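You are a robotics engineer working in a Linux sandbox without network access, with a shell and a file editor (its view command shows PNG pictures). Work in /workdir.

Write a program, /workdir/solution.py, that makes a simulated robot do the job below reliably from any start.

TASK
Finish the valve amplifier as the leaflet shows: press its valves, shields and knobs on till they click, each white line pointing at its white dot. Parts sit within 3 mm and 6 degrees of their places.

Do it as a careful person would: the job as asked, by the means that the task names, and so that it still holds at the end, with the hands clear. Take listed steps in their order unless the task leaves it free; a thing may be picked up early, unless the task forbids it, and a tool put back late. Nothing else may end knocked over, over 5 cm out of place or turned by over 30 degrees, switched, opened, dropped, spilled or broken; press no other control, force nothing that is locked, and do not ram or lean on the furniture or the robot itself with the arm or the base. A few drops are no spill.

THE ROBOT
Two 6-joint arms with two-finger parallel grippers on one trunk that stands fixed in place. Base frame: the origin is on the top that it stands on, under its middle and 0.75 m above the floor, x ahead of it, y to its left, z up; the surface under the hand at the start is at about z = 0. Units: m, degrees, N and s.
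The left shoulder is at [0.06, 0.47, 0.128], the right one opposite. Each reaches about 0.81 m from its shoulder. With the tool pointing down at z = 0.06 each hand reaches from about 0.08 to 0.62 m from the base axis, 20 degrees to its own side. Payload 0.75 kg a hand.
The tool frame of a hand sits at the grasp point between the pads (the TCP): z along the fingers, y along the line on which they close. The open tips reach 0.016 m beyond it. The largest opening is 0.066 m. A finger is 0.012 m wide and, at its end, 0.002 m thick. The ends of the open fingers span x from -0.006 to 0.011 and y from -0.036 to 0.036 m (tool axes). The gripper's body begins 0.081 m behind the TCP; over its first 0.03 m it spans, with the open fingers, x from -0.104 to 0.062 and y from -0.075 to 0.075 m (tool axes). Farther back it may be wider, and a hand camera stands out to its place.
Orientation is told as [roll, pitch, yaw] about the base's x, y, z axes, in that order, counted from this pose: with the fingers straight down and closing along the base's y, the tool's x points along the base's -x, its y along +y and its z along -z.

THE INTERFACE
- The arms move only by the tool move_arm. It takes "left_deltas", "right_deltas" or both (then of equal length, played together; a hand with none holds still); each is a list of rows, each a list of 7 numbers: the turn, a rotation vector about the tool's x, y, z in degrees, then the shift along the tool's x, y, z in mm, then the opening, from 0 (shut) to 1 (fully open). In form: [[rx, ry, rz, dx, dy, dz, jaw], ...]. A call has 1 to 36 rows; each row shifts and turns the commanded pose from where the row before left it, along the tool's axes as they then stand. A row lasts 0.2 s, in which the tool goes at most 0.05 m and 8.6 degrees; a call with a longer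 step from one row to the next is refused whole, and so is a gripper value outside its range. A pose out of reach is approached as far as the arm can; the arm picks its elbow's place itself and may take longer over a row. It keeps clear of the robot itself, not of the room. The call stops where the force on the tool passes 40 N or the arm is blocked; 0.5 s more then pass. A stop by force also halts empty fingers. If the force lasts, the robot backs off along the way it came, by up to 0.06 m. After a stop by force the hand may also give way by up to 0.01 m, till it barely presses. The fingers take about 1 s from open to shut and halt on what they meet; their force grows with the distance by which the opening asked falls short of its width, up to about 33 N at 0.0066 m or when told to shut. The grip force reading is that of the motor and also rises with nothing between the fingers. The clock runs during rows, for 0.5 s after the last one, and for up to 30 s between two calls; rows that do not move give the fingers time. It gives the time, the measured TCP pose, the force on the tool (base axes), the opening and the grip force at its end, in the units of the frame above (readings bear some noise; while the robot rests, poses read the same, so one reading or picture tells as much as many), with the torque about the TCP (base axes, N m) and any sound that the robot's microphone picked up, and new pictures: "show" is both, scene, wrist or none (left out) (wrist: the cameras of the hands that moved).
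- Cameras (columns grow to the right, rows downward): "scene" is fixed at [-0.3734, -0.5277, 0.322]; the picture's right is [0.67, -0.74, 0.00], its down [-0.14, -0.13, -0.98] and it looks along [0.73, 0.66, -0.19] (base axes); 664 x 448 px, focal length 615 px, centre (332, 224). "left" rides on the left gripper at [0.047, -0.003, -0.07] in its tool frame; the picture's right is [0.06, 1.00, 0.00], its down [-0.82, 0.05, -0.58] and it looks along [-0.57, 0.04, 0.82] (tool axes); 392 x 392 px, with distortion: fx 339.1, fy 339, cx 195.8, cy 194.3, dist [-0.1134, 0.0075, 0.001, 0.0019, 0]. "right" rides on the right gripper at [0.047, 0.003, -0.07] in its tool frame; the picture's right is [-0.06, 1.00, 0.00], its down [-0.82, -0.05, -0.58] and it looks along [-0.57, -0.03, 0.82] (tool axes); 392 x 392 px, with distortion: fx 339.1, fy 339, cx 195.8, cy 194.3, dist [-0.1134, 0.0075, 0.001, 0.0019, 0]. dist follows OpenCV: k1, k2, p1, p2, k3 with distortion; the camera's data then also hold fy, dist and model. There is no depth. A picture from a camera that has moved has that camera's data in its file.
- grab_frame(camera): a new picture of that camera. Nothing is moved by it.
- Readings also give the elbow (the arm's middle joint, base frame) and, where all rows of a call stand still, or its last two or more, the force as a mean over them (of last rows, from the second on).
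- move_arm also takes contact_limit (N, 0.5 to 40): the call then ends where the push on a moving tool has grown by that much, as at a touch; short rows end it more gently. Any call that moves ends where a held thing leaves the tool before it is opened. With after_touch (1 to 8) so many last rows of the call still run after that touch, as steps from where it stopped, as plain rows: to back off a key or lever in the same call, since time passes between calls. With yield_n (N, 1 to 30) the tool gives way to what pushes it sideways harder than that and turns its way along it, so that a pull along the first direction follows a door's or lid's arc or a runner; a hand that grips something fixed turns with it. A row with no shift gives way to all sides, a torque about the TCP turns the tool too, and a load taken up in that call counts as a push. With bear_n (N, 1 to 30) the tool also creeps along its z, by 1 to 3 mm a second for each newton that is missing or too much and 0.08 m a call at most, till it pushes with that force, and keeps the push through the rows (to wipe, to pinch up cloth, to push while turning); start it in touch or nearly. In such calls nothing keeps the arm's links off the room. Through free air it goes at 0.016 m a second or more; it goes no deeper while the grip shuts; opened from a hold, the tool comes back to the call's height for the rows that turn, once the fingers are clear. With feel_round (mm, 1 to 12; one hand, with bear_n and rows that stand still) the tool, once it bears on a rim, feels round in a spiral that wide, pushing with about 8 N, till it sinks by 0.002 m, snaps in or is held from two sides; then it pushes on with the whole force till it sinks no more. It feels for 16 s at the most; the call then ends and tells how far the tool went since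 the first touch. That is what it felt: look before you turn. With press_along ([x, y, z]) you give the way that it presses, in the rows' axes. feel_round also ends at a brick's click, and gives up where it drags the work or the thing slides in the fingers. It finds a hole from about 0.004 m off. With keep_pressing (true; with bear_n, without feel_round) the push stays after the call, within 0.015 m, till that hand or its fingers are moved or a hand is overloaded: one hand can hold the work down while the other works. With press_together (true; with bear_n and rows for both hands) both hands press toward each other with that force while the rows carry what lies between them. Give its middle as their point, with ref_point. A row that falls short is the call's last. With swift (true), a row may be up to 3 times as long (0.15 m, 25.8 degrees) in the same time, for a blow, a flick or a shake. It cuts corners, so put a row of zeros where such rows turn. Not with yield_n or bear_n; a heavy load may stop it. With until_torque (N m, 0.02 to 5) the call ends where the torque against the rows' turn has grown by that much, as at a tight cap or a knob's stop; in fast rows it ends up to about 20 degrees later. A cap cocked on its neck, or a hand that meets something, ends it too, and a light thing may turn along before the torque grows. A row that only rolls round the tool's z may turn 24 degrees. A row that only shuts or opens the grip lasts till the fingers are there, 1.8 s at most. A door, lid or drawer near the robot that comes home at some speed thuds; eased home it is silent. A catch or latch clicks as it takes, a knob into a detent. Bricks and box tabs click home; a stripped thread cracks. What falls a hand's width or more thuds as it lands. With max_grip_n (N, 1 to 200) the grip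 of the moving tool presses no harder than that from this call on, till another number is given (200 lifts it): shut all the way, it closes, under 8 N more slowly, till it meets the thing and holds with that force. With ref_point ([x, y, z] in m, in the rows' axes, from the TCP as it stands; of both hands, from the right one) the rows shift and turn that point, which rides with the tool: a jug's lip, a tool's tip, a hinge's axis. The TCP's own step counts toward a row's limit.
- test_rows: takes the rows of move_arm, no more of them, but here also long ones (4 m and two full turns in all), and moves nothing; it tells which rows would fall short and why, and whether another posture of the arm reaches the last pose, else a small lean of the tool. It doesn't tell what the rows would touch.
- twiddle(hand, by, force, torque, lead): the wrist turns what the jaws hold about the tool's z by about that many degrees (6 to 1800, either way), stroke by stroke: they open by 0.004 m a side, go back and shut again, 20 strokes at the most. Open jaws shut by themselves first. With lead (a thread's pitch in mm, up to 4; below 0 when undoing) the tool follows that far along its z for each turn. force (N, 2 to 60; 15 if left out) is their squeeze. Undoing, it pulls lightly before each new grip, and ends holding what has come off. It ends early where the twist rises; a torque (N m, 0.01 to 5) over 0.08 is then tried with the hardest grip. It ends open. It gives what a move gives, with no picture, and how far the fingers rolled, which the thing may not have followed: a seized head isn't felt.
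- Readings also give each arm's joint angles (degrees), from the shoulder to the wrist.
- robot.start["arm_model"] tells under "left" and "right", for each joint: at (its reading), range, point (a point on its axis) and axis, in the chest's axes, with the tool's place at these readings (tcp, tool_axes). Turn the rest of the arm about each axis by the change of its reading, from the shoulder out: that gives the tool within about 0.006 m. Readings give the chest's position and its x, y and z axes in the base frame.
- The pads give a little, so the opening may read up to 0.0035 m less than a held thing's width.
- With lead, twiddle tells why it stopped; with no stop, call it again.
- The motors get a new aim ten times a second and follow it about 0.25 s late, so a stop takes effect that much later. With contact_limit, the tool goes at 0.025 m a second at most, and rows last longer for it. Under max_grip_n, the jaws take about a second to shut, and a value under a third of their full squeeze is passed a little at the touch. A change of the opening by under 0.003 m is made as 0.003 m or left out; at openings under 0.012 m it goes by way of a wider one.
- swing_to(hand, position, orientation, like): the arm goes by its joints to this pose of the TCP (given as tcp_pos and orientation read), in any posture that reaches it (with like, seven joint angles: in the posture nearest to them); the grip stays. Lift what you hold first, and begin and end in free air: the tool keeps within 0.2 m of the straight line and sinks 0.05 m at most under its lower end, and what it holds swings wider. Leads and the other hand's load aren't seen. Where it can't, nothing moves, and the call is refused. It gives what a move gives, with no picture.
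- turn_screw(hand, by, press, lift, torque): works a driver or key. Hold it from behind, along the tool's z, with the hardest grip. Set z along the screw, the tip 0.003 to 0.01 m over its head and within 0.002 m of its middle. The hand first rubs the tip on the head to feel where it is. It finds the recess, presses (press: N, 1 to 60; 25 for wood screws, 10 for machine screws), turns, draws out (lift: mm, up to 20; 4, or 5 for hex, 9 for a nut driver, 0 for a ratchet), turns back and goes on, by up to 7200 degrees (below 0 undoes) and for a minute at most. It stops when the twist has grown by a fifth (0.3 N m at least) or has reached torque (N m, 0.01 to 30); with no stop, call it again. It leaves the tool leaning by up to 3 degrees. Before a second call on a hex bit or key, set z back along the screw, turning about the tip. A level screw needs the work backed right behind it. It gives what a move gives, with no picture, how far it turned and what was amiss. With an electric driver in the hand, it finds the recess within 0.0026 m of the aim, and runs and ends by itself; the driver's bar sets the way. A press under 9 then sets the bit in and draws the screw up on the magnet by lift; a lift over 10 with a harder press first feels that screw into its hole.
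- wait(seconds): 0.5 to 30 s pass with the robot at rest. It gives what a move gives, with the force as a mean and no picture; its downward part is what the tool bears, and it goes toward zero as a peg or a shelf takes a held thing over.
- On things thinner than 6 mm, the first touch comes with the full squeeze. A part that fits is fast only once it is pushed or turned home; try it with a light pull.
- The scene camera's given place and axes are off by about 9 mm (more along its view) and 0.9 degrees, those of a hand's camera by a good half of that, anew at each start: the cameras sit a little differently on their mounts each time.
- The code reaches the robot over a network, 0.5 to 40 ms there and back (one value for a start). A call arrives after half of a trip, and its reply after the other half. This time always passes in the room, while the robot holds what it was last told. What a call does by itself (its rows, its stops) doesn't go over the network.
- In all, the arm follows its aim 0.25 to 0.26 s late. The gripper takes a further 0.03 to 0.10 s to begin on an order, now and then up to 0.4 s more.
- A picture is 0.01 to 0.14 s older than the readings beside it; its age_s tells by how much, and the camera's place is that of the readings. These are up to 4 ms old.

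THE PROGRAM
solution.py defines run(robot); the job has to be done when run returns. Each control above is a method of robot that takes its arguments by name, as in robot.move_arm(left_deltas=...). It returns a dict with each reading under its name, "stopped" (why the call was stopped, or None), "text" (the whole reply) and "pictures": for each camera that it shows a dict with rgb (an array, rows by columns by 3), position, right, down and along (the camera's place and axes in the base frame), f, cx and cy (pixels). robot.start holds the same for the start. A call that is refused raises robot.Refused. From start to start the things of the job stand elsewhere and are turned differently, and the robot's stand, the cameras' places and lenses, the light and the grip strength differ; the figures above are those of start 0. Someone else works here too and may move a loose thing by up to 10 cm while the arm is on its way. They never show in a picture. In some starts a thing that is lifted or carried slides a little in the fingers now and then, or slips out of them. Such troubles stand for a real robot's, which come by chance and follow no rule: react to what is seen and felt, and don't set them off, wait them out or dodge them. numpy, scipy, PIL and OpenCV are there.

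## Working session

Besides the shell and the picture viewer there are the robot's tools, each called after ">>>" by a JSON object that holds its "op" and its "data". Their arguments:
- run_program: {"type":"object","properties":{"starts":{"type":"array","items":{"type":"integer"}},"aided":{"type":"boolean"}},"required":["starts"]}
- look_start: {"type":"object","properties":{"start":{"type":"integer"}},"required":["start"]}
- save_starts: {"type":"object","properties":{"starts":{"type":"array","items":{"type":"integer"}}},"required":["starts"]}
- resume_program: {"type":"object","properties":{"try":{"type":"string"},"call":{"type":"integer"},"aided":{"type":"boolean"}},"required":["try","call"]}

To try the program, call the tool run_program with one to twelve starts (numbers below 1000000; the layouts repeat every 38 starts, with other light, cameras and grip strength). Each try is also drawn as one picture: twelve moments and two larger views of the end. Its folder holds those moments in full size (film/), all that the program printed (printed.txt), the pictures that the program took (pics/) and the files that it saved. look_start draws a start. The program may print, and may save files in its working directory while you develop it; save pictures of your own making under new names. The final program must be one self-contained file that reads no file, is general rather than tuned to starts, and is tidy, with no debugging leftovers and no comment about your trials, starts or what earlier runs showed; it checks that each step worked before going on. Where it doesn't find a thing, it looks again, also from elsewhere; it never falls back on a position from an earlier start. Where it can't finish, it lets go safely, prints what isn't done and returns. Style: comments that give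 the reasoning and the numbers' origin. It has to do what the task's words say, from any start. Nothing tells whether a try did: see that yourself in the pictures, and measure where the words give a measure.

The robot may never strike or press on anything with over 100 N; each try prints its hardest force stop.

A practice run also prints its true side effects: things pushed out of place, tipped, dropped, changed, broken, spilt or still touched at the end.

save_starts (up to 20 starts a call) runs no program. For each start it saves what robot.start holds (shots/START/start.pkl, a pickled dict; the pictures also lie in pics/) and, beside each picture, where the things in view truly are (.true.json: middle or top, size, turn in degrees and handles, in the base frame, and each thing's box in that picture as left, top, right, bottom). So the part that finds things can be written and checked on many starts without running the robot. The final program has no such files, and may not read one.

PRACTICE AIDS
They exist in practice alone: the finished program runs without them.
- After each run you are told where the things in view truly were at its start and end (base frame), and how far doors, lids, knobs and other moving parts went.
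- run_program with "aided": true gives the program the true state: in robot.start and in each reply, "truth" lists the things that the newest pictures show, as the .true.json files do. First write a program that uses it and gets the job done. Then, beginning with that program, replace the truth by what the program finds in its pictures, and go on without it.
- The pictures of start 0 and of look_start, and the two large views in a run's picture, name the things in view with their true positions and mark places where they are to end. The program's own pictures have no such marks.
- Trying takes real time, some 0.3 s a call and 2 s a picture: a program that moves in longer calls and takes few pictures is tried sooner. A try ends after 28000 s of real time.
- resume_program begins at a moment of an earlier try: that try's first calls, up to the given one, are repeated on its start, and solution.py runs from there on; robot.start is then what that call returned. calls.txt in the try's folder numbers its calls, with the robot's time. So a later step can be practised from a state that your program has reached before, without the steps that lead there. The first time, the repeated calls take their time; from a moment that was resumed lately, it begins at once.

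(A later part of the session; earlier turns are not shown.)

```bash
cd /workdir; cat src/d_find.py
```

```text
# --------------------------------------------------------------------------- finding things by their outlines

FLAT_SIZE, FLAT_FOCAL = 432, 340.0
RED, BLACK, GLINT = range(3)


def ramp(x, low, high):
    return np.clip((x - low) / (high - low), 0, 1)


def blur(image, pixels):
    return cv2.GaussianBlur(np.float32(image), (0, 0), pixels)


def slopes(image):
    return [cv2.Scharr(image, -1, *order, scale=1 / 32) for order in ((1, 0), (0, 1))]


def packed(*layers):
    """Maps are kept as whole thousandths, which halves the memory that they take."""
    return (np.dstack(layers) * 1000).astype(np.int16)


def unpacked(values):
    return values * np.float32(0.001)


class Evidence:
    """What a view says of outlines, in a picture without distortion. `edges` holds their direction at twice
    its angle, with a strength relative to the surroundings so that light and shade count alike. `cues` holds
    how red, black and glinting it is, and `depth` how far off a known thing bars the sight."""

    def __init__(self, view, screens):
        self.view, self.camera = view, view.camera
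        rays = square(FLAT_SIZE, 1 / FLAT_FOCAL) + UP
        uv = view.project(rays, Pose()).astype(np.float32)
        picture = np.log(cv2.remap(view.rgb, uv, None, cv2.INTER_CUBIC, borderMode=cv2.BORDER_REPLICATE) + np.float32(20))
        smooth = blur(picture, 0.7)
        gx, gy = slopes(smooth)
        (gxx, gxy), (_, gyy) = slopes(gx), slopes(gy)
        # With the curvature added, a thin line answers in its middle, as a step does.
        xx, yy, xy = gx * gx + gxx * gxx + gxy * gxy, gy * gy + gyy * gyy + gxy * gxy, gx * gy + gxy * (gxx + gyy)
        power, lines = (xx + yy).mean(-1), np.dstack([(xx - yy).mean(-1), 2 * xy.mean(-1)])
        # Slopes under 0.015 a pixel are grain.
        self.edges = packed(lines / (0.5 * power + blur(power, 3) + 0.015 ** 2)[..., None])

        depth = np.full((FLAT_SIZE // 3,) * 2, 9.0)
        for screen in screens:
            depth = np.minimum(depth, screen.depth(self.camera.p, rays[1::3, 1::3] @ self.camera.R.T))
        depth = cv2.resize(depth, (FLAT_SIZE,) * 2, interpolation=cv2.INTER_NEAREST) * view.inside(uv, 3)
        for sign in (1, -1):
            corners = np.array([[(x, sign * (view.width / 2 + y), z) for x in (least, most) for y in (inner, outer)]
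                                for z, least, most, inner, outer in FINGER[2:]])
            for piece in zip(corners, corners[1:]):
                hull = cv2.convexHull(self.pixels(view.tool @ np.vstack(piece)).astype(np.int32))
                cv2.fillConvexPoly(depth, hull, 0)
                cv2.polylines(depth, [hull], True, 0, 8)
        self.depth = packed(depth)

        # Pins, mica and the chrome cap glint: they have strong edges in more than one direction.
        glint = np.sqrt(np.maximum(blur(power, 4) - np.linalg.norm(blur(lines, 4), axis=-1), 0) / 2)
        light = smooth.max(-1)
        self.cues = packed(ramp(smooth[..., 0] - smooth[..., 1], 0.35, 0.7),
                           ramp(np.percentile(light[depth > 0], 70) - light, 0.3, 0.8), ramp(glint, 0.025, 0.065))
        # Green and blue tell white from the red base as well as from the black one.
        self.white = packed(picture[..., 1:].mean(-1))[..., 0]

    def pixels(self, points):
        P = self.camera.local(points)
        return P[..., :2] / np.maximum(P[..., 2:], 1e-3) * FLAT_FOCAL + (FLAT_SIZE - 1) / 2

    def at(self, layers, points):
        return unpacked(sample(layers, self.pixels(points)))

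    def shows(self, points, depth=None):
        free = self.at((self.depth if depth is None else depth)[..., 0], points)
        return free > np.abs(self.camera.local(points)[..., 2] - 3 * MM)

    def uncovered(self, others):
        """Where in the picture there is none of the other parts."""
        free = np.ones(self.white.shape, np.uint8)
        for part in others:
            if self.camera.local(part.pose.p)[2] > part.kind.length:
                cv2.fillConvexPoly(free, cv2.convexHull(self.pixels(part.pose @ part.kind.skin).astype(np.int32)), 0)
        return cv2.erode(free, None)[..., None]

    def widened(self, pixels, others, with_cues=True):
        """Edges with depth, and cues. They are spread out, for poses that are still some pixels off, and lack
        what other parts account for."""
        free = self.uncovered(others)
        edges = self.edges * free
        if pixels > 0.5:
            edges = blur(edges, pixels) * np.float32(np.hypot(1, pixels / 1.1))
            edges /= np.maximum(unpacked(cv2.magnitude(*cv2.split(edges))), 1)[..., None]
        cues = blur(self.cues * free, max(pixels, 1)).astype(np.int16) if with_cues else None
        return np.dstack([edges.astype(np.int16), self.depth]), cues


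def pieces(corners, length=4.5):
    """Cuts a line through corners (mm) into pieces of about a length."""
    corners = np.asarray(corners, float)
    runs = [along(a, b, 2 + int(np.linalg.norm(b - a) / length)) for a, b in zip(corners, corners[1:])]
    return np.vstack([np.stack([run[:-1], run[1:]], 1) for run in runs])


def ring(x, y, z, radius):
    angles = np.linspace(0, 2 * np.pi, 1 + 2 * max(4, int(0.7 * radius)))
    return pieces(np.c_[x + radius * np.cos(angles), y + radius * np.sin(angles), z + 0 * angles], 99)


def oblong(x, y, z):
    return pieces([(-x, -y, z), (x, -y, z), (x, y, z), (-x, y, z), (-x, -y, z)], 6)


class Shape:
    """An outline that can be laid over pictures. Its pose is a middle and a direction: for the things that
    lie flat on the table that of their x axis. `strength` is how well each piece shows as a rule."""

    free, spots = np.array([1, 1, 0]), ()

    def __init__(self, lines, strength=0.7):
        self.lines, self.strength = lines * MM, np.full(len(lines), strength, np.float32)
        self.lever = np.linalg.norm(self.lines, axis=-1).mean()
        # The pieces' weights for each 5 degrees of the eye's elevation.
        self.weights = np.tile(self.strength, (37, 1))

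    def frames(self, directions, to_eye):
        up = np.broadcast_to(UP, directions.shape)
        return np.stack([directions, np.cross(up, directions), up], -1)

    def score(self, camera, maps, middles, directions, stride):
        """For each pose: the length of outline, in pixels, that a view bears out less half of what it should,
        and the length that it can see. Rough poses are tried with every few pieces, and more leniently."""
        to_eye = unit(camera.p - middles)
        frames = self.frames(directions, to_eye)
        elevation = np.arcsin(np.sum(frames[..., 2] * to_eye, -1).clip(-1, 1)) / DEG
        placed = np.concatenate([camera.R.T @ frames, camera.local(middles)[..., None]], -1).astype(np.float32)

        def project(points):
            x, y, z = placed.transpose(1, 0, 2) @ np.c_[points, np.ones(len(points))].T.astype(np.float32)
            z = np.maximum(z, 10 * MM)
            return x / z * FLAT_FOCAL + (FLAT_SIZE - 1) / 2, y / z * FLAT_FOCAL + (FLAT_SIZE - 1) / 2, z

        def read(layers, u, v):
            return [unpacked(layer) for layer in cv2.split(cv2.remap(layers, u, v, cv2.INTER_LINEAR))]

        (u0, v0, z), (u1, v1, _) = project(self.lines[::stride, 0]), project(self.lines[::stride, 1])
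        du, dv = u1 - u0, v1 - v0
        straight, slanted, depth = read(maps[0], (u0 + u1) / 2, (v0 + v1) / 2)
        length = np.sqrt(du * du + dv * dv) + 1e-6
        edge = np.maximum((straight * (dv * dv - du * du) - 2 * slanted * du * dv) / (length * length), -0.3)
        weight = self.weights[np.round(elevation / 5).astype(int) + 18, ::stride] * length * (depth > z - 5 * MM)
        gain = stride * np.sum(weight * (edge - self.strength[::stride] / (1 + stride)), 1)
        seen = stride * weight.sum(1)
        if len(self.spots):
            cue, worth, steepest = self.spots[:, 3:].T
            u, v, z = project(self.spots[:, :3])
            weight = worth * MM * FLAT_FOCAL / z * (read(maps[0], u, v)[2] > z - 5 * MM) * (elevation[:, None] < steepest)
            gain += np.sum(weight * (np.choose(cue.astype(int), read(maps[1], u, v)) - 0.55), 1)
            seen += weight.sum(1)
        return gain, seen


class Kind(Shape):
    """A kind of part: a solid of revolution, given in mm from its foot. Its direction is that of its axis, and
    its outline's x faces the eye.
    body: cylinders (from height, to height, radius) that the hand has to respect
    holds: where it may be pinched (from height, to height, cost)
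    opaque: frusta (height, radius, height, radius) that hide what lies behind them
    flanks: frusta with a strength
    rims: (height, radius, strength)
    spots: (x, y, height, cue, worth in mm of outline, greatest elevation from which it shows)
    line: the white line's ends (radius, height, radius, height) and its width"""

    free = np.ones(3)

    def __init__(self, name, wanted, body, holds, opaque, flanks, rims, spots=(), line=None):
        length = body[-1][1]
        self.name, self.wanted, self.holds = name, wanted, holds
        self.length, self.radius = length * MM, max(radius for _, _, radius in body) * MM
        self.body = np.array(body) - [length / 2, length / 2, 0]
        self.skin = np.vstack([ring(0, 0, h, r)[:, 0] for low, high, r in self.body
                               for h in np.linspace(low, high, 2 + int((high - low) / 10))]) * MM
        groups = [(pieces([(0, sign * r0, h0), (0, sign * r1, h1)]), strength)
                  for h0, r0, h1, r1, strength in flanks for sign in (1, -1)]
        groups += [(ring(0, 0, h, r), strength) for h, r, strength in rims]
        lines = np.vstack([group for group, _ in groups])
        super().__init__(lines - UP * length / 2, [strength for group, strength in groups for _ in group])
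        self.spots = np.array([(x * MM, y * MM, (h - length / 2) * MM, *rest) for x, y, h, *rest in spots])
        if line:
            r0, h0, r1, h1, width = np.array(line) * MM
            self.line, self.line_width = along(EX * r0 + UP * h0, EX * r1 + UP * h1, 10) - UP * self.length / 2, width
            self.line_faces = UP if h0 == h1 else EX
        _, slope, rise = unit(lines[:, 1] - lines[:, 0]).T
        for weights, elevation in zip(self.weights, np.arange(-90, 91, 5) * DEG):
            sight = np.array([np.cos(elevation), 0, np.sin(elevation)])
            x, y, z = np.moveaxis(lines[:, :1] + np.arange(1, length)[:, None] * sight, -1, 0)
            for h0, r0, h1, r1 in opaque:
                inside = (z > h0 + 0.5) & (z < h1 - 0.5) & (np.hypot(x, y) < np.interp(z, (h0, h1), (r0, r1)) - 0.7)
                weights[inside.any(1)] = 0
            # A cone's flank is its outline only when seen from the side.
            weights[(rise > 0.1) & (np.abs(slope * sight[2]) > 0.3)] = 0

    def frames(self, directions, to_eye):
        across = unit(np.cross(directions, to_eye))
        return np.stack([np.cross(across, directions), across, directions], -1)


def valve(name, length, base, mica, colour, worth):
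    """From the foot up: spigot and pins, the base, glass with two mica discs, and a chrome cap."""
    socle, cone = (13, 14.9, base, 14.9), (length - 9.6, 12.5, length, 3.9)
    return Kind(name, 2,
                body=[(0, 13, 4), (13, base, 14.7), (base, length - 8, 13.8), (length - 8, length - 4, 8.5),
                      (length - 4, length, 4)],
                holds=[(base + 5, length - 14, 0), (16, base - 3, 0.5), (4, 9, 6)],
                opaque=[(0, 4, 13, 4), socle, (mica, 5, length - 20, 5), (length - 16, 11.5, *cone[:2]), cone],
                flanks=[(*socle, 0.8), (2, 9.4, 11, 9.4, 0.5), (2, 3.5, 11, 3.5, 0.5),
                        (base + 2, 14.1, length - 10, 14.1, 0.4), (*cone, 0.3)],
                rims=[(13.5, 14.7, 0.65), (base, 14.9, 0.5), (mica, 12.2, 0.75), (length - 21, 12.1, 0.4),
                      (length - 16.3, 12.6, 0.45), (*cone[:2], 0.4), (*cone[2:], 0.35)],
                spots=[(0, 0, length - 13, GLINT, 25, 91), (0, 0, 7, GLINT, 25, 30), (0, 0, mica - 2, GLINT, 12, 50)]
                + [(x, y, (13 + base) / 2, colour, worth, 68) for x, y in ((14, 0), (11, -9), (11, 9))],
                line=(15, 16, 15, base - 3, 3.1))


# All measures below were taken from hand camera pictures of the things in known places.
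SHORT, TALL = VALVES = valve("short valve", 69, 30.3, 38.4, RED, 18), valve("tall valve", 95, 33.3, 42, BLACK, 3)
SHIELD = Kind("shield", 2, body=[(0, 76, 18.2)], holds=[(20, 64, 0)], opaque=[(0, 18, 76, 18)],
              flanks=[(2, 18, 74, 18, 0.85)], rims=[(0.3, 18.1, 0.7), (76, 16.9, 0.7), (76, 8.7, 0.7)])
KNOB = Kind("knob", 3, body=[(0, 2.6, 11.7), (2.6, 18, 10.3)], holds=[(8, 12, 0)],
            opaque=[(0, 11.8, 2.6, 11.8), (0, 10.3, 17.5, 10.3)],
            flanks=[(0, 11.9, 2.6, 11.9, 0.7), (4, 10.4, 17, 10.4, 0.8), (5, 2.5, 16, 2.5, 0.35), (5, 6.5, 16, 6.5, 0.35)],
            rims=[(0.3, 11.9, 0.7), (17.8, 10.1, 0.6)],
            spots=[(0, 0, 9, BLACK, 12, 91), (0, -6, 9, BLACK, 10, 91), (0, 6, 9, BLACK, 10, 91)],
            line=(1.5, 18, 9, 18, 2.6))

FOAM_TOP = 23.5 * MM
HOLES = np.array([(x, y) for x in (-31, 31) for y in (-35, 35)]) * MM
VALVE_BOARD = Shape(np.vstack([oblong(56, 65.5, 23), oblong(62.5, 72.5, 8)] + [ring(*hole / MM, 23, 5.5) for hole in HOLES]))
KNOB_BOARD = Shape(oblong(65, 80, 8))
# The leaflet's edge and the frames of its pictures, as (across, up the sheet); it leans back by 30 degrees.
LEAFLET = Shape(np.vstack([pieces([(u, w / 2 - 98, w * 0.866) for u, w in line], 14) for line in (
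    [(-210, 7), (210, 7), (210, 305), (-210, 305), (-210, 7)], [(-201, 145), (201, 145)],
    [(-201, 13), (201, 13), (201, 275), (-201, 275), (-201, 13)], [(-100.5, 13), (-100.5, 275)])]), 0.5)


def total_score(shape, evidences, maps, middles, directions, stride=1):
    gain, seen = np.zeros((2, len(middles)))
    for evidence, picture in zip(evidences, maps):
        x, y, z = evidence.camera.local(middles).T
        near = np.flatnonzero(np.maximum(np.abs(x), np.abs(y)) < 0.6 * z + 1.5 * shape.lever)
        for chunk in np.array_split(near, len(near) // 700 + 1) if len(near) else []:
            more = shape.score(evidence.camera, picture, middles[chunk], directions[chunk], stride)
            gain[chunk] += more[0]
            seen[chunk] += more[1]
    return gain, seen


def distinct(gain, middles, directions, lever, apart, count):
    """The indices of the best poses that are not the same pose over again."""
    keys, kept = np.c_[middles, directions * lever], []
    left = np.argsort(-gain)[:200 * count]
    while len(left) and len(kept) < count:
        kept.append(left[0])
        left = left[np.sum((keys[left] - keys[left[0]]) ** 2, axis=1) > apart ** 2]
    return kept


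def fit(shape, evidences, middles, directions, doubt, rng, count, others=()):
    """Climbs from rough poses, each within `doubt` of the truth if it is the right one, by random steps on
    ever sharper edges, and drops the poorer ones on the way. Gives (gain, seen, middle, direction), best first."""
    while True:
        maps = [e.widened(0.55 * doubt * FLAT_FOCAL / max(e.camera.p[2] - middles[0, 2], 0.15), others, len(shape.spots))
                for e in evidences]
        stride = 3 if doubt > 3 * MM else 2 if doubt > 1.5 * MM else 1
        gain, seen = total_score(shape, evidences, maps, middles, directions, stride)
        kept = distinct(gain, middles, directions, shape.lever, 1.5 * doubt + 2 * MM, count)
        middles, directions, each = middles[kept], directions[kept], np.arange(len(kept))
        if doubt < 0.2 * MM:
            return list(zip(gain[kept], seen[kept], middles, directions))
        tries = int(np.clip(1000 / len(kept), 16, 120))
        for size in doubt * np.array([0.6, 0.45, 0.3]):
            steps = rng.normal(0, size, (2, len(kept), tries, 3)) * shape.free
            steps[:, :, 0] = 0
            moved, turned = middles[:, None] + steps[0], unit(directions[:, None] + steps[1] / shape.lever)
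            gain, _ = total_score(shape, evidences, maps, moved.reshape(-1, 3), turned.reshape(-1, 3), stride)
            best = gain.reshape(len(kept), tries).argmax(1)
            middles, directions = moved[each, best], turned[each, best]
        doubt, count, maps = doubt / 2, max(count // 2, min(count, 4)), None


def find_flat(shape, evidences, low, high, yaws, rng):
    """The pose of a thing that lies flat somewhere between two corners, or None."""
    count = int(np.prod(np.subtract(high, low)) * np.ptp(yaws) * shape.lever / (7 * MM) ** 3)
    middles = np.c_[rng.uniform(low, high, (count, 2)), np.zeros(count)]
    gain, seen, middle, direction = fit(shape, evidences, middles, heading(rng.uniform(*yaws, count)), 6 * MM, rng, 60)[0]
    return Pose(axes_from(UP, direction), middle) if gain > 0.07 * max(seen, 500) else None


class Part:
    """A loose or fitted part. Its pose lies at its middle, z along its axis and, once `lined`, x toward its
    white line. It counts as `examined` from a close look till something may have moved it."""

    def __init__(self, kind, middle, axis):
        self.kind, self.pose = kind, Pose(axes_from(axis, EX), middle)
        self.examined = self.lined = self.fitted = False

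    def solid(self):
        return Stack(self.pose, self.kind.body)

    def upright(self):
        return self.pose.R[2, 2] > np.cos(12 * DEG)

    def rests(self, scene):
        """Whether it touches something without being inside it. A spigot may be in a hole."""
        gaps = room(scene.solids(self), self.pose @ self.kind.skin, 10 * MM)
        return gaps.min() < 4 * MM and gaps[np.hypot(*self.kind.skin[:, :2].T) > 5 * MM].min() > -5 * MM


def resting_poses(kind, evidences, scene, low, high, rng):
    """Random poses in which a part might lie, stand or lean between two corners, whose heights are those
    of the ground. Its first spot is put only where the views agree on that spot's cue."""
    ahead = kind.spots[0, 2] if len(kind.spots) else 0
    least, most = np.add(low, UP * 6 * MM), np.add(high, UP * (kind.length / 2 + ahead + 5 * MM))
    places = rng.uniform(least, most, (int(np.prod(most - least) / (4.5 * MM) ** 3), 3))
    if len(kind.spots):
        cue, shown = np.zeros((2, len(places)))
        for evidence in evidences:
            layer = (evidence.cues * evidence.uncovered(scene.parts))[..., int(kind.spots[0, 3])]
            shows = evidence.shows(places)
            cue += shows * evidence.at(blur(layer, 3), places)
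            shown += shows
        places = places[np.argsort((0.5 - cue) / (shown + 1))[:3000]]
    places = places[room(scene.solids(), places) > 0.5 * kind.radius]
    count = 150000 if len(kind.spots) else 300000
    mode = rng.choice(3, count, p=[0.5, 0.1, 0.4])
    rise = np.choose(mode, [rng.normal(0, 0.06, count), rng.choice([1, 1, -1], count), rng.uniform(-0.4, 1, count)])
    level = np.sqrt(1 - rise ** 2)
    directions = heading(rng.uniform(0, 2 * np.pi, count)) * level[:, None] + rise[:, None] * UP
    middles = rng.choice(places, count) + rng.normal(0, 1.5 * MM, (count, 3)) - ahead * directions
    lowest = middles[:, 2] - np.abs(rise) * kind.length / 2 - level * kind.radius
    kept = (lowest > low[2] - 8 * MM) & (lowest < high[2] + 5 * MM)
    return middles[kept], directions[kept]


def find_parts(kinds, evidences, scene, low, high, rng):
    """Adds missing parts to the scene, the surest first, since each then accounts for what it covers."""
    while set(kinds) & set(scene.missing()):
        known, pool = len(scene.parts), []
        for kind in kinds:
            if kind in scene.missing():
                poses = resting_poses(kind, evidences, scene, low, high, rng)
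                pool += [Part(kind, *found[2:]) for found in fit(kind, evidences, *poses, 5 * MM, rng, 400, scene.parts)]
        while True:
            maps = [evidence.widened(0, scene.parts) for evidence in evidences]
            scores = [(*np.ravel(total_score(part.kind, evidences, maps, part.pose.p[None], part.pose.R[None, :, 2])), part)
                      for part in pool if part.kind in scene.missing() and part.rests(scene)]
            gain, seen, part = max(scores, key=lambda score: score[0], default=(0, 1, None))
            if gain < max(40, 0.04 * seen):
                break
            part.score = gain, gain / seen
            scene.parts.append(part)
        if len(scene.parts) == known:
            break


def aligned(kind, pose, evidence, reach, others=()):
    """The pose shifted across the line of sight so that it suits one view best, and how well it then does."""
    for step, pixels in ((reach / 8, 1), (reach / 40, 0)):
        middles = pose.p + square(17, step).reshape(-1, 3) @ axes_from(pose.p - evidence.camera.p, EX).T
        directions = np.tile(pose.R[:, 2], (len(middles), 1))
        gain, seen = total_score(kind, [evidence], [evidence.widened(pixels, others)], middles, directions)
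        best = np.argmax(gain - np.linalg.norm(middles - pose.p, axis=1) / MM)
        pose = Pose(pose.R, middles[best])
    return pose, gain[best] / (seen[best] + 30)


def line_contrast(kind, pose, evidence, angles, offset=0.0, others=()):
    """For the white line turned to each angle about the pose's z: how well a view shows both of its edges,
    and the share of it that is in sight."""
    axes = pose.R @ turns(UP, angles)
    middles, across = pose.p + np.einsum("aij,kj->aki", axes, kind.line + EY * offset), axes[:, None, :, 1]
    sight = unit(evidence.camera.p - middles)
    shows = evidence.shows(middles, evidence.depth * evidence.uncovered(others))
    shows &= np.sum(sight * (axes @ kind.line_faces)[:, None], -1) > 0.12
    shows &= np.abs(np.sum(sight * across, -1)) < 0.8
    blurred = 1.2 * evidence.view.pixel_size(pose.p)
    steps = [evidence.at(evidence.white, middles + side * across * (kind.line_width / 2 - blurred))
             - evidence.at(evidence.white, middles + side * across * (kind.line_width / 2 + blurred)) for side in (1, -1)]
    contrast = np.sqrt(np.sqrt(np.maximum(steps[0], 0) * np.maximum(steps[1], 0)))
    return (contrast * shows).sum(1) / np.maximum(shows.sum(1), 3), shows.mean(1)


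def summit(angles, values):
    """The middle of the highest peak."""
    offsets = wrapped(angles - angles[values.argmax()])
    weights = np.maximum(values - 0.8 * values.max(), 1e-9) * (np.abs(offsets) < 15 * DEG)
    return angles[values.argmax()] + weights @ offsets / weights.sum()


def find_line(kind, pose, evidences, others):
    """Looks all round a part for its white line, which unlike a highlight stays put from view to view.
    Gives the line's angle about the pose's z, and by how much it outdoes anything else."""
    angles, total, views = np.arange(360) * DEG, 0, 0
    for evidence in evidences:
        contrast, share = line_contrast(kind, aligned(kind, pose, evidence, 1.5 * MM, others)[0], evidence, angles, 0, others)
        total, views = total + contrast * np.minimum(2 * share, 1), views + np.minimum(2 * share, 1)
    clarity = total / (views + 0.5)
    return summit(angles, clarity), clarity.max() - np.roll(clarity, -clarity.argmax())[25:-25].max()


def line_turn(kind, pose, evidence):
    """By how much a part's line is turned from the pose's x in one close view, and how well it shows.
    A knob's line tells that by its own direction, wherever its middle may be."""
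    angles = np.arange(-22, 22.1, 0.5) * DEG
    offsets = np.arange(-2, 2.1, 0.1) * MM if kind is KNOB else [0]
    contrast = np.max([line_contrast(kind, pose, evidence, angles, offset)[0] for offset in offsets], 0)
    return summit(angles, contrast ** 4), contrast.max()


def refit(part, evidences, others, rng):
    """Fits a part anew, either way round, and looks for its line. True if the views leave no doubt."""
    kind, fits = part.kind, []
    for sign in (1, -1):
        middles = part.pose.p + rng.normal(0, 3 * MM, (300, 3))
        directions = unit(sign * part.pose.R[:, 2] + rng.normal(0, 3 * MM / kind.lever, (300, 3)))
        fits.append(fit(kind, evidences, middles, directions, 2.5 * MM, rng, 12, others)[0])
    (gain, seen, middle, axis), (second, *_) = sorted(fits, key=lambda found: -found[0])
    # What nearly stands does stand: at a slant it would fall.
    part.pose, part.quality = Pose(axes_from(UP if axis[2] > np.cos(6 * DEG) else axis, EX), middle), gain / (seen + 100)
    part.margin, part.line = gain - second, None
    if kind is SHIELD or not part.upright():
        return gain - second > 40
    angle, clarity = part.line = find_line(kind, part.pose, evidences, others)
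    part.pose, part.lined = part.pose @ Pose(turn(UP * angle)), clarity > 0.2
    return part.lined
```

```bash
cd /workdir; cat src/e_plan.py
```

```text
# --------------------------------------------------------------------------- how to hold a part and where to put it

ROLLS = np.arange(0, 360, 15) * DEG
PAD_MIDDLE = 2 * MM
MOVE_COST = 3.0


def grip_poses(grips):
    """The tool's pose in the part's frame for grips (height on the axis that is pinched, how far beyond the
    TCP that is, the tool's angle from the axis, its roll about the axis, the fingers' gap before they shut)."""
    height, beyond, pitch, roll, _ = np.moveaxis(grips, -1, 0)
    R = turns(UP, roll) @ turns(EY, pitch + np.pi)
    return Pose(R, height[..., None] * UP - PAD_MIDDLE * R[..., 0] - beyond[..., None] * R[..., 2])


def grip_width(kind, grips):
    return 2 * MM * kind.body[np.minimum(np.searchsorted(kind.body[:, 1], grips[..., 0] / MM), len(kind.body) - 1), 2]


def grip_opening(kind, grips):
    return grip_width(kind, grips) + 2 * grips[..., 4]


def hand_points(tools, openings):
    """The centres of the hand's balls for an array of tool poses and openings, and their radii."""
    shut, spread = hand_balls(0), hand_balls(1) - hand_balls(0)
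    local = shut[:, :3] + openings[..., None, None] * spread[:, :3]
    return local @ np.swapaxes(tools.R, -1, -2) + tools.p[..., None, :], shut[:, 3]


def holding_cost(kind, grips):
    """How poor grips are in themselves: infinite where the hand would be in the part's way."""
    height, beyond, pitch, _, gap = np.moveaxis(grips, -1, 0)
    points, radii = hand_points(grip_poses(grips), grip_width(kind, grips))
    free = (Stack(Pose(), kind.body).distance(points) - radii * 1.15).min(-1) > -1.8 * MM
    low, high, price = np.transpose(kind.holds) * [[MM], [MM], [1]]
    held = height[..., None] + kind.length / 2
    cost = np.where((held >= low - 1e-6) & (held <= high + 1e-6), price, np.inf).min(-1)
    # Near the tips the pads are narrow, and a part that lies across them is held by little.
    cost = cost + np.sin(pitch) ** 2 * (np.maximum(beyond - 4 * MM, 0) / (5 * MM)) ** 2 + cramped(gap)
    return np.where(free & (beyond > -6 * MM) & (beyond < 13 * MM) & (gap < 10 * MM), cost, np.inf)


def cramped(clearance):
    return (np.maximum(5 * MM - clearance, 0) / (2.5 * MM)) ** 2


def way_out(tools):
    """The way up that doesn't take the fingers toward what lies between them."""
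    closing = tools.R[..., 1]
    return unit(UP - closing[..., 2:] * closing)


def reach_cost(arm, tools, rise):
    """How awkward an array of tool poses are for an arm to get into and to rise out of."""
    q, high = arm.solve(tools), arm.solve(tools.shifted(way_out(tools) * rise))
    spare = np.minimum(range_left(q), range_left(high))
    tilt = np.arccos(-tools.R[..., 2, 2].clip(-1, 1))
    # A stretched arm is imprecise, and so is one that works at the end of a joint's range.
    cost = (tilt / (38 * DEG)) ** 2 + (np.maximum(42 * DEG - q[..., 2], 0) / (14 * DEG)) ** 2
    cost += (np.maximum(9 * DEG - spare, 0) / (6 * DEG)) ** 2
    cost += (np.maximum(np.abs(q[..., 3]) - 90 * DEG, 0) / (30 * DEG)) ** 2
    return np.where((spare > 2 * DEG) & (tilt < 70 * DEG) & (np.abs(q - high).max(-1) < 40 * DEG), cost, np.inf)


def hand_room(solids, tools, openings):
    """The room that the hand has in a list of poses, and a little way out of them."""
    points, radii = hand_points(tools, openings)
    points, body = np.stack([points, points + way_out(tools)[:, None] * 22 * MM]), radii > 0
    return np.minimum(room(solids, points[..., ~body, :], 5 * MM).min(axis=(0, 2)),
                      (room(solids, points[..., body, :], 40 * MM) - radii[body]).min(axis=(0, 2)))


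class Place:
    """Somewhere to take a part from or to put it. `entry` is how far it has to be lowered after it first
    meets something; `onward` is, for each roll about its axis, the cost of what would be left to do."""

    def __init__(self, pose, entry=0.0, final=False):
        self.pose, self.entry, self.final = pose, entry, final
        self.onward = np.zeros(len(ROLLS))

    def rolled(self):
        return self.pose @ Pose(turns(UP, ROLLS), np.zeros((len(ROLLS), 3)))

    def costs(self, arms, solids, tools, openings):
        """The cost of an array of tool poses for each arm, and the room that they have."""
        cost = np.array([reach_cost(arm, tools, self.entry + 25 * MM) for arm in arms])
        usable = cost.min(0) < np.inf
        clearance = np.full(usable.shape, -np.inf)
        if usable.any():
            clearance[usable] = hand_room(solids, tools[usable], np.broadcast_to(openings, usable.shape)[usable])
        return cost * (1.3 if self.final else 1) + cramped(clearance), clearance


Plan = namedtuple("Plan", "cost room part arm grip place")


def grip_grid(kind):
    """A kind's usable grips, by rolls and all else, and what each costs in itself."""
    heights = [h for low, high, _ in kind.holds for h in np.linspace(low, high, 1 + int((high - low) / 11))]
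    grips = np.array([(h * MM - kind.length / 2, beyond * MM, pitch * DEG, 0, 4 * MM) for h in heights
                      for beyond in (2, 9) for pitch in range(-130, 131, 10)])
    cost = holding_cost(kind, grips)
    return grips[cost < np.inf] + ROLLS[:, None, None] * np.eye(5)[3], cost[cost < np.inf]


def plan_move(arms, solids, part, goal, stops, rng, now=True):
    """The first move of the cheapest way to bring a part to its goal, if need be with stops where it is put
    down and taken anew, or by the other hand. Unless `now`, it only goes as far as a stop."""
    kind, here = part.kind, Place(part.pose, 25 * MM)
    grips, holding = grip_grid(kind)
    tools, openings = grip_poses(grips), grip_opening(kind, grips)

    def table(place):
        """Costs by the part's roll at the place, by arm, and by grip."""
        cost = place.costs(arms, solids, place.pose @ tools, openings)[0]
        return np.array([np.roll(cost, -k, axis=1) for k in range(len(ROLLS))])

    def unseen(grips, place):
        """In the last move the hand's camera should face a valve's white line."""
        return (place.final and kind in VALVES) * 0.5 * (1 + np.cos(grips[..., 3]))

    places = [goal] + stops
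    tables = [table(place) + unseen(grips, place) for place in places]
    for stop in stops:
        stop.onward = np.full(len(ROLLS), np.inf)
    for _ in range(3):
        ahead = np.min([(costs + place.onward[:, None, None, None]).min(0) for place, costs in zip(places, tables)], 0)
        for stop, costs in zip(stops, tables[1:]):
            stop.onward = (costs + ahead + holding).min(axis=(1, 2, 3)) + MOVE_COST

    # Only a part that stands upright keeps its roll when the fingers shut.
    direct = now and (kind is SHIELD or (part.lined and part.upright()))
    first, options = table(here)[0] + holding, []
    for place, costs in list(zip(places, tables))[0 if direct else 1:]:
        total = first + costs + place.onward[:, None, None, None]
        for side, arm in enumerate(arms):
            roll, *index = np.unravel_index(total[:, side].argmin(), total[:, side].shape)
            options.append((total[:, side].min(), len(options), arm, grips[tuple(index)], place, roll))

    def polished(cost, _, arm, grip, place, roll):
        """Tight spots lie between the grid's steps."""
        for size in (1, 1, 0.7, 0.5, 0.3):
            tried = grip + rng.normal(0, size, (120, 5)) * [3 * MM, 3 * MM, 6 * DEG, 7 * DEG, 1.5 * MM]
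            tried[0] = grip
            held, opened = grip_poses(tried), grip_opening(kind, tried)
            taking, room_here = here.costs([arm], solids, part.pose @ held, opened)
            putting, room_there = place.costs([arm], solids, place.rolled()[roll] @ held, opened)
            total = taking[0] + putting[0] + holding_cost(kind, tried) + unseen(tried, place) + place.onward[roll]
            best = total.argmin()
            grip = tried[best]
        return Plan(total[best], min(room_here[best], room_there[best], grip[4]), part, arm, grip, place)

    plans = [polished(*option) for option in sorted(options)[:4] if option[0] < np.inf]
    return min(plans, key=lambda plan: plan.cost, default=Plan(np.inf, -np.inf, part, None, None, None))


def goal_place(amp, kind, index):
    """A valve's base sits on its socket, a shield on the deck, a knob 1.3 mm above it."""
    if kind is KNOB:
        xy, foot, line, entry = SHAFTS[index], DECK + 1.3 * MM, SHAFT_DOT, 12.5 * MM
    elif kind is SHIELD:
        xy, foot, line, entry = SOCKETS[index], DECK - 0.7 * MM, EX, 70 * MM
    else:
        xy, foot, line, entry = SOCKETS[index], SOCKET_TOP - 13 * MM, SOCKET_DOT, 13 * MM
    goal = Place(amp @ Pose(axes_from(UP, line), np.r_[xy, foot + kind.length / 2]), entry, final=True)
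    if kind is not SHIELD:
        goal.onward[1:] = np.inf
    return goal


def free_holes(scene, part):
    """A valve can stand only in a hole of its board."""
    if not scene.valve_board:
        return []
    others = [other.solid() for other in scene.parts if other is not part]
    poses = [scene.valve_board @ Pose(p=np.r_[hole, FOAM_TOP - 13 * MM + part.kind.length / 2]) for hole in HOLES]
    return [Place(pose, 13 * MM) for pose in poses if room(others, pose @ part.kind.skin).min() > 4 * MM]


def level_places(scene, part, standing, bare, rng, count=7):
    """Free places where a part can stand, on the table or the knobs' board, or lie on the table."""
    kind, solids, places = part.kind, scene.solids(part), []
    for _ in range(400):
        axis = UP if standing else heading(rng.uniform(0, 7))
        floor = rng.choice([0, 8 * MM]) if standing else 0
        middle = np.r_[rng.uniform([0.14, -0.33], [0.46, 0.33]) + scene.amp.p[:2] * [0, 1], floor]
        # All round it the ground is level and nothing stands near.
        around = middle + heading(ROLLS) * (kind.radius + 8 * MM)
        around = np.vstack([around + (axis - axis * UP) * kind.length * end for end in (-0.5, 0, 0.5)])
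        level = np.abs(room(solids, around + UP * 12 * MM) - 12 * MM).max() < 0.5 * MM
        if level and (floor or bare(around)):
            places.append(Place(Pose(axes_from(axis, EX), middle + UP * (kind.length / 2 if standing else kind.radius))))
        if len(places) == count:
            break
    return places
```

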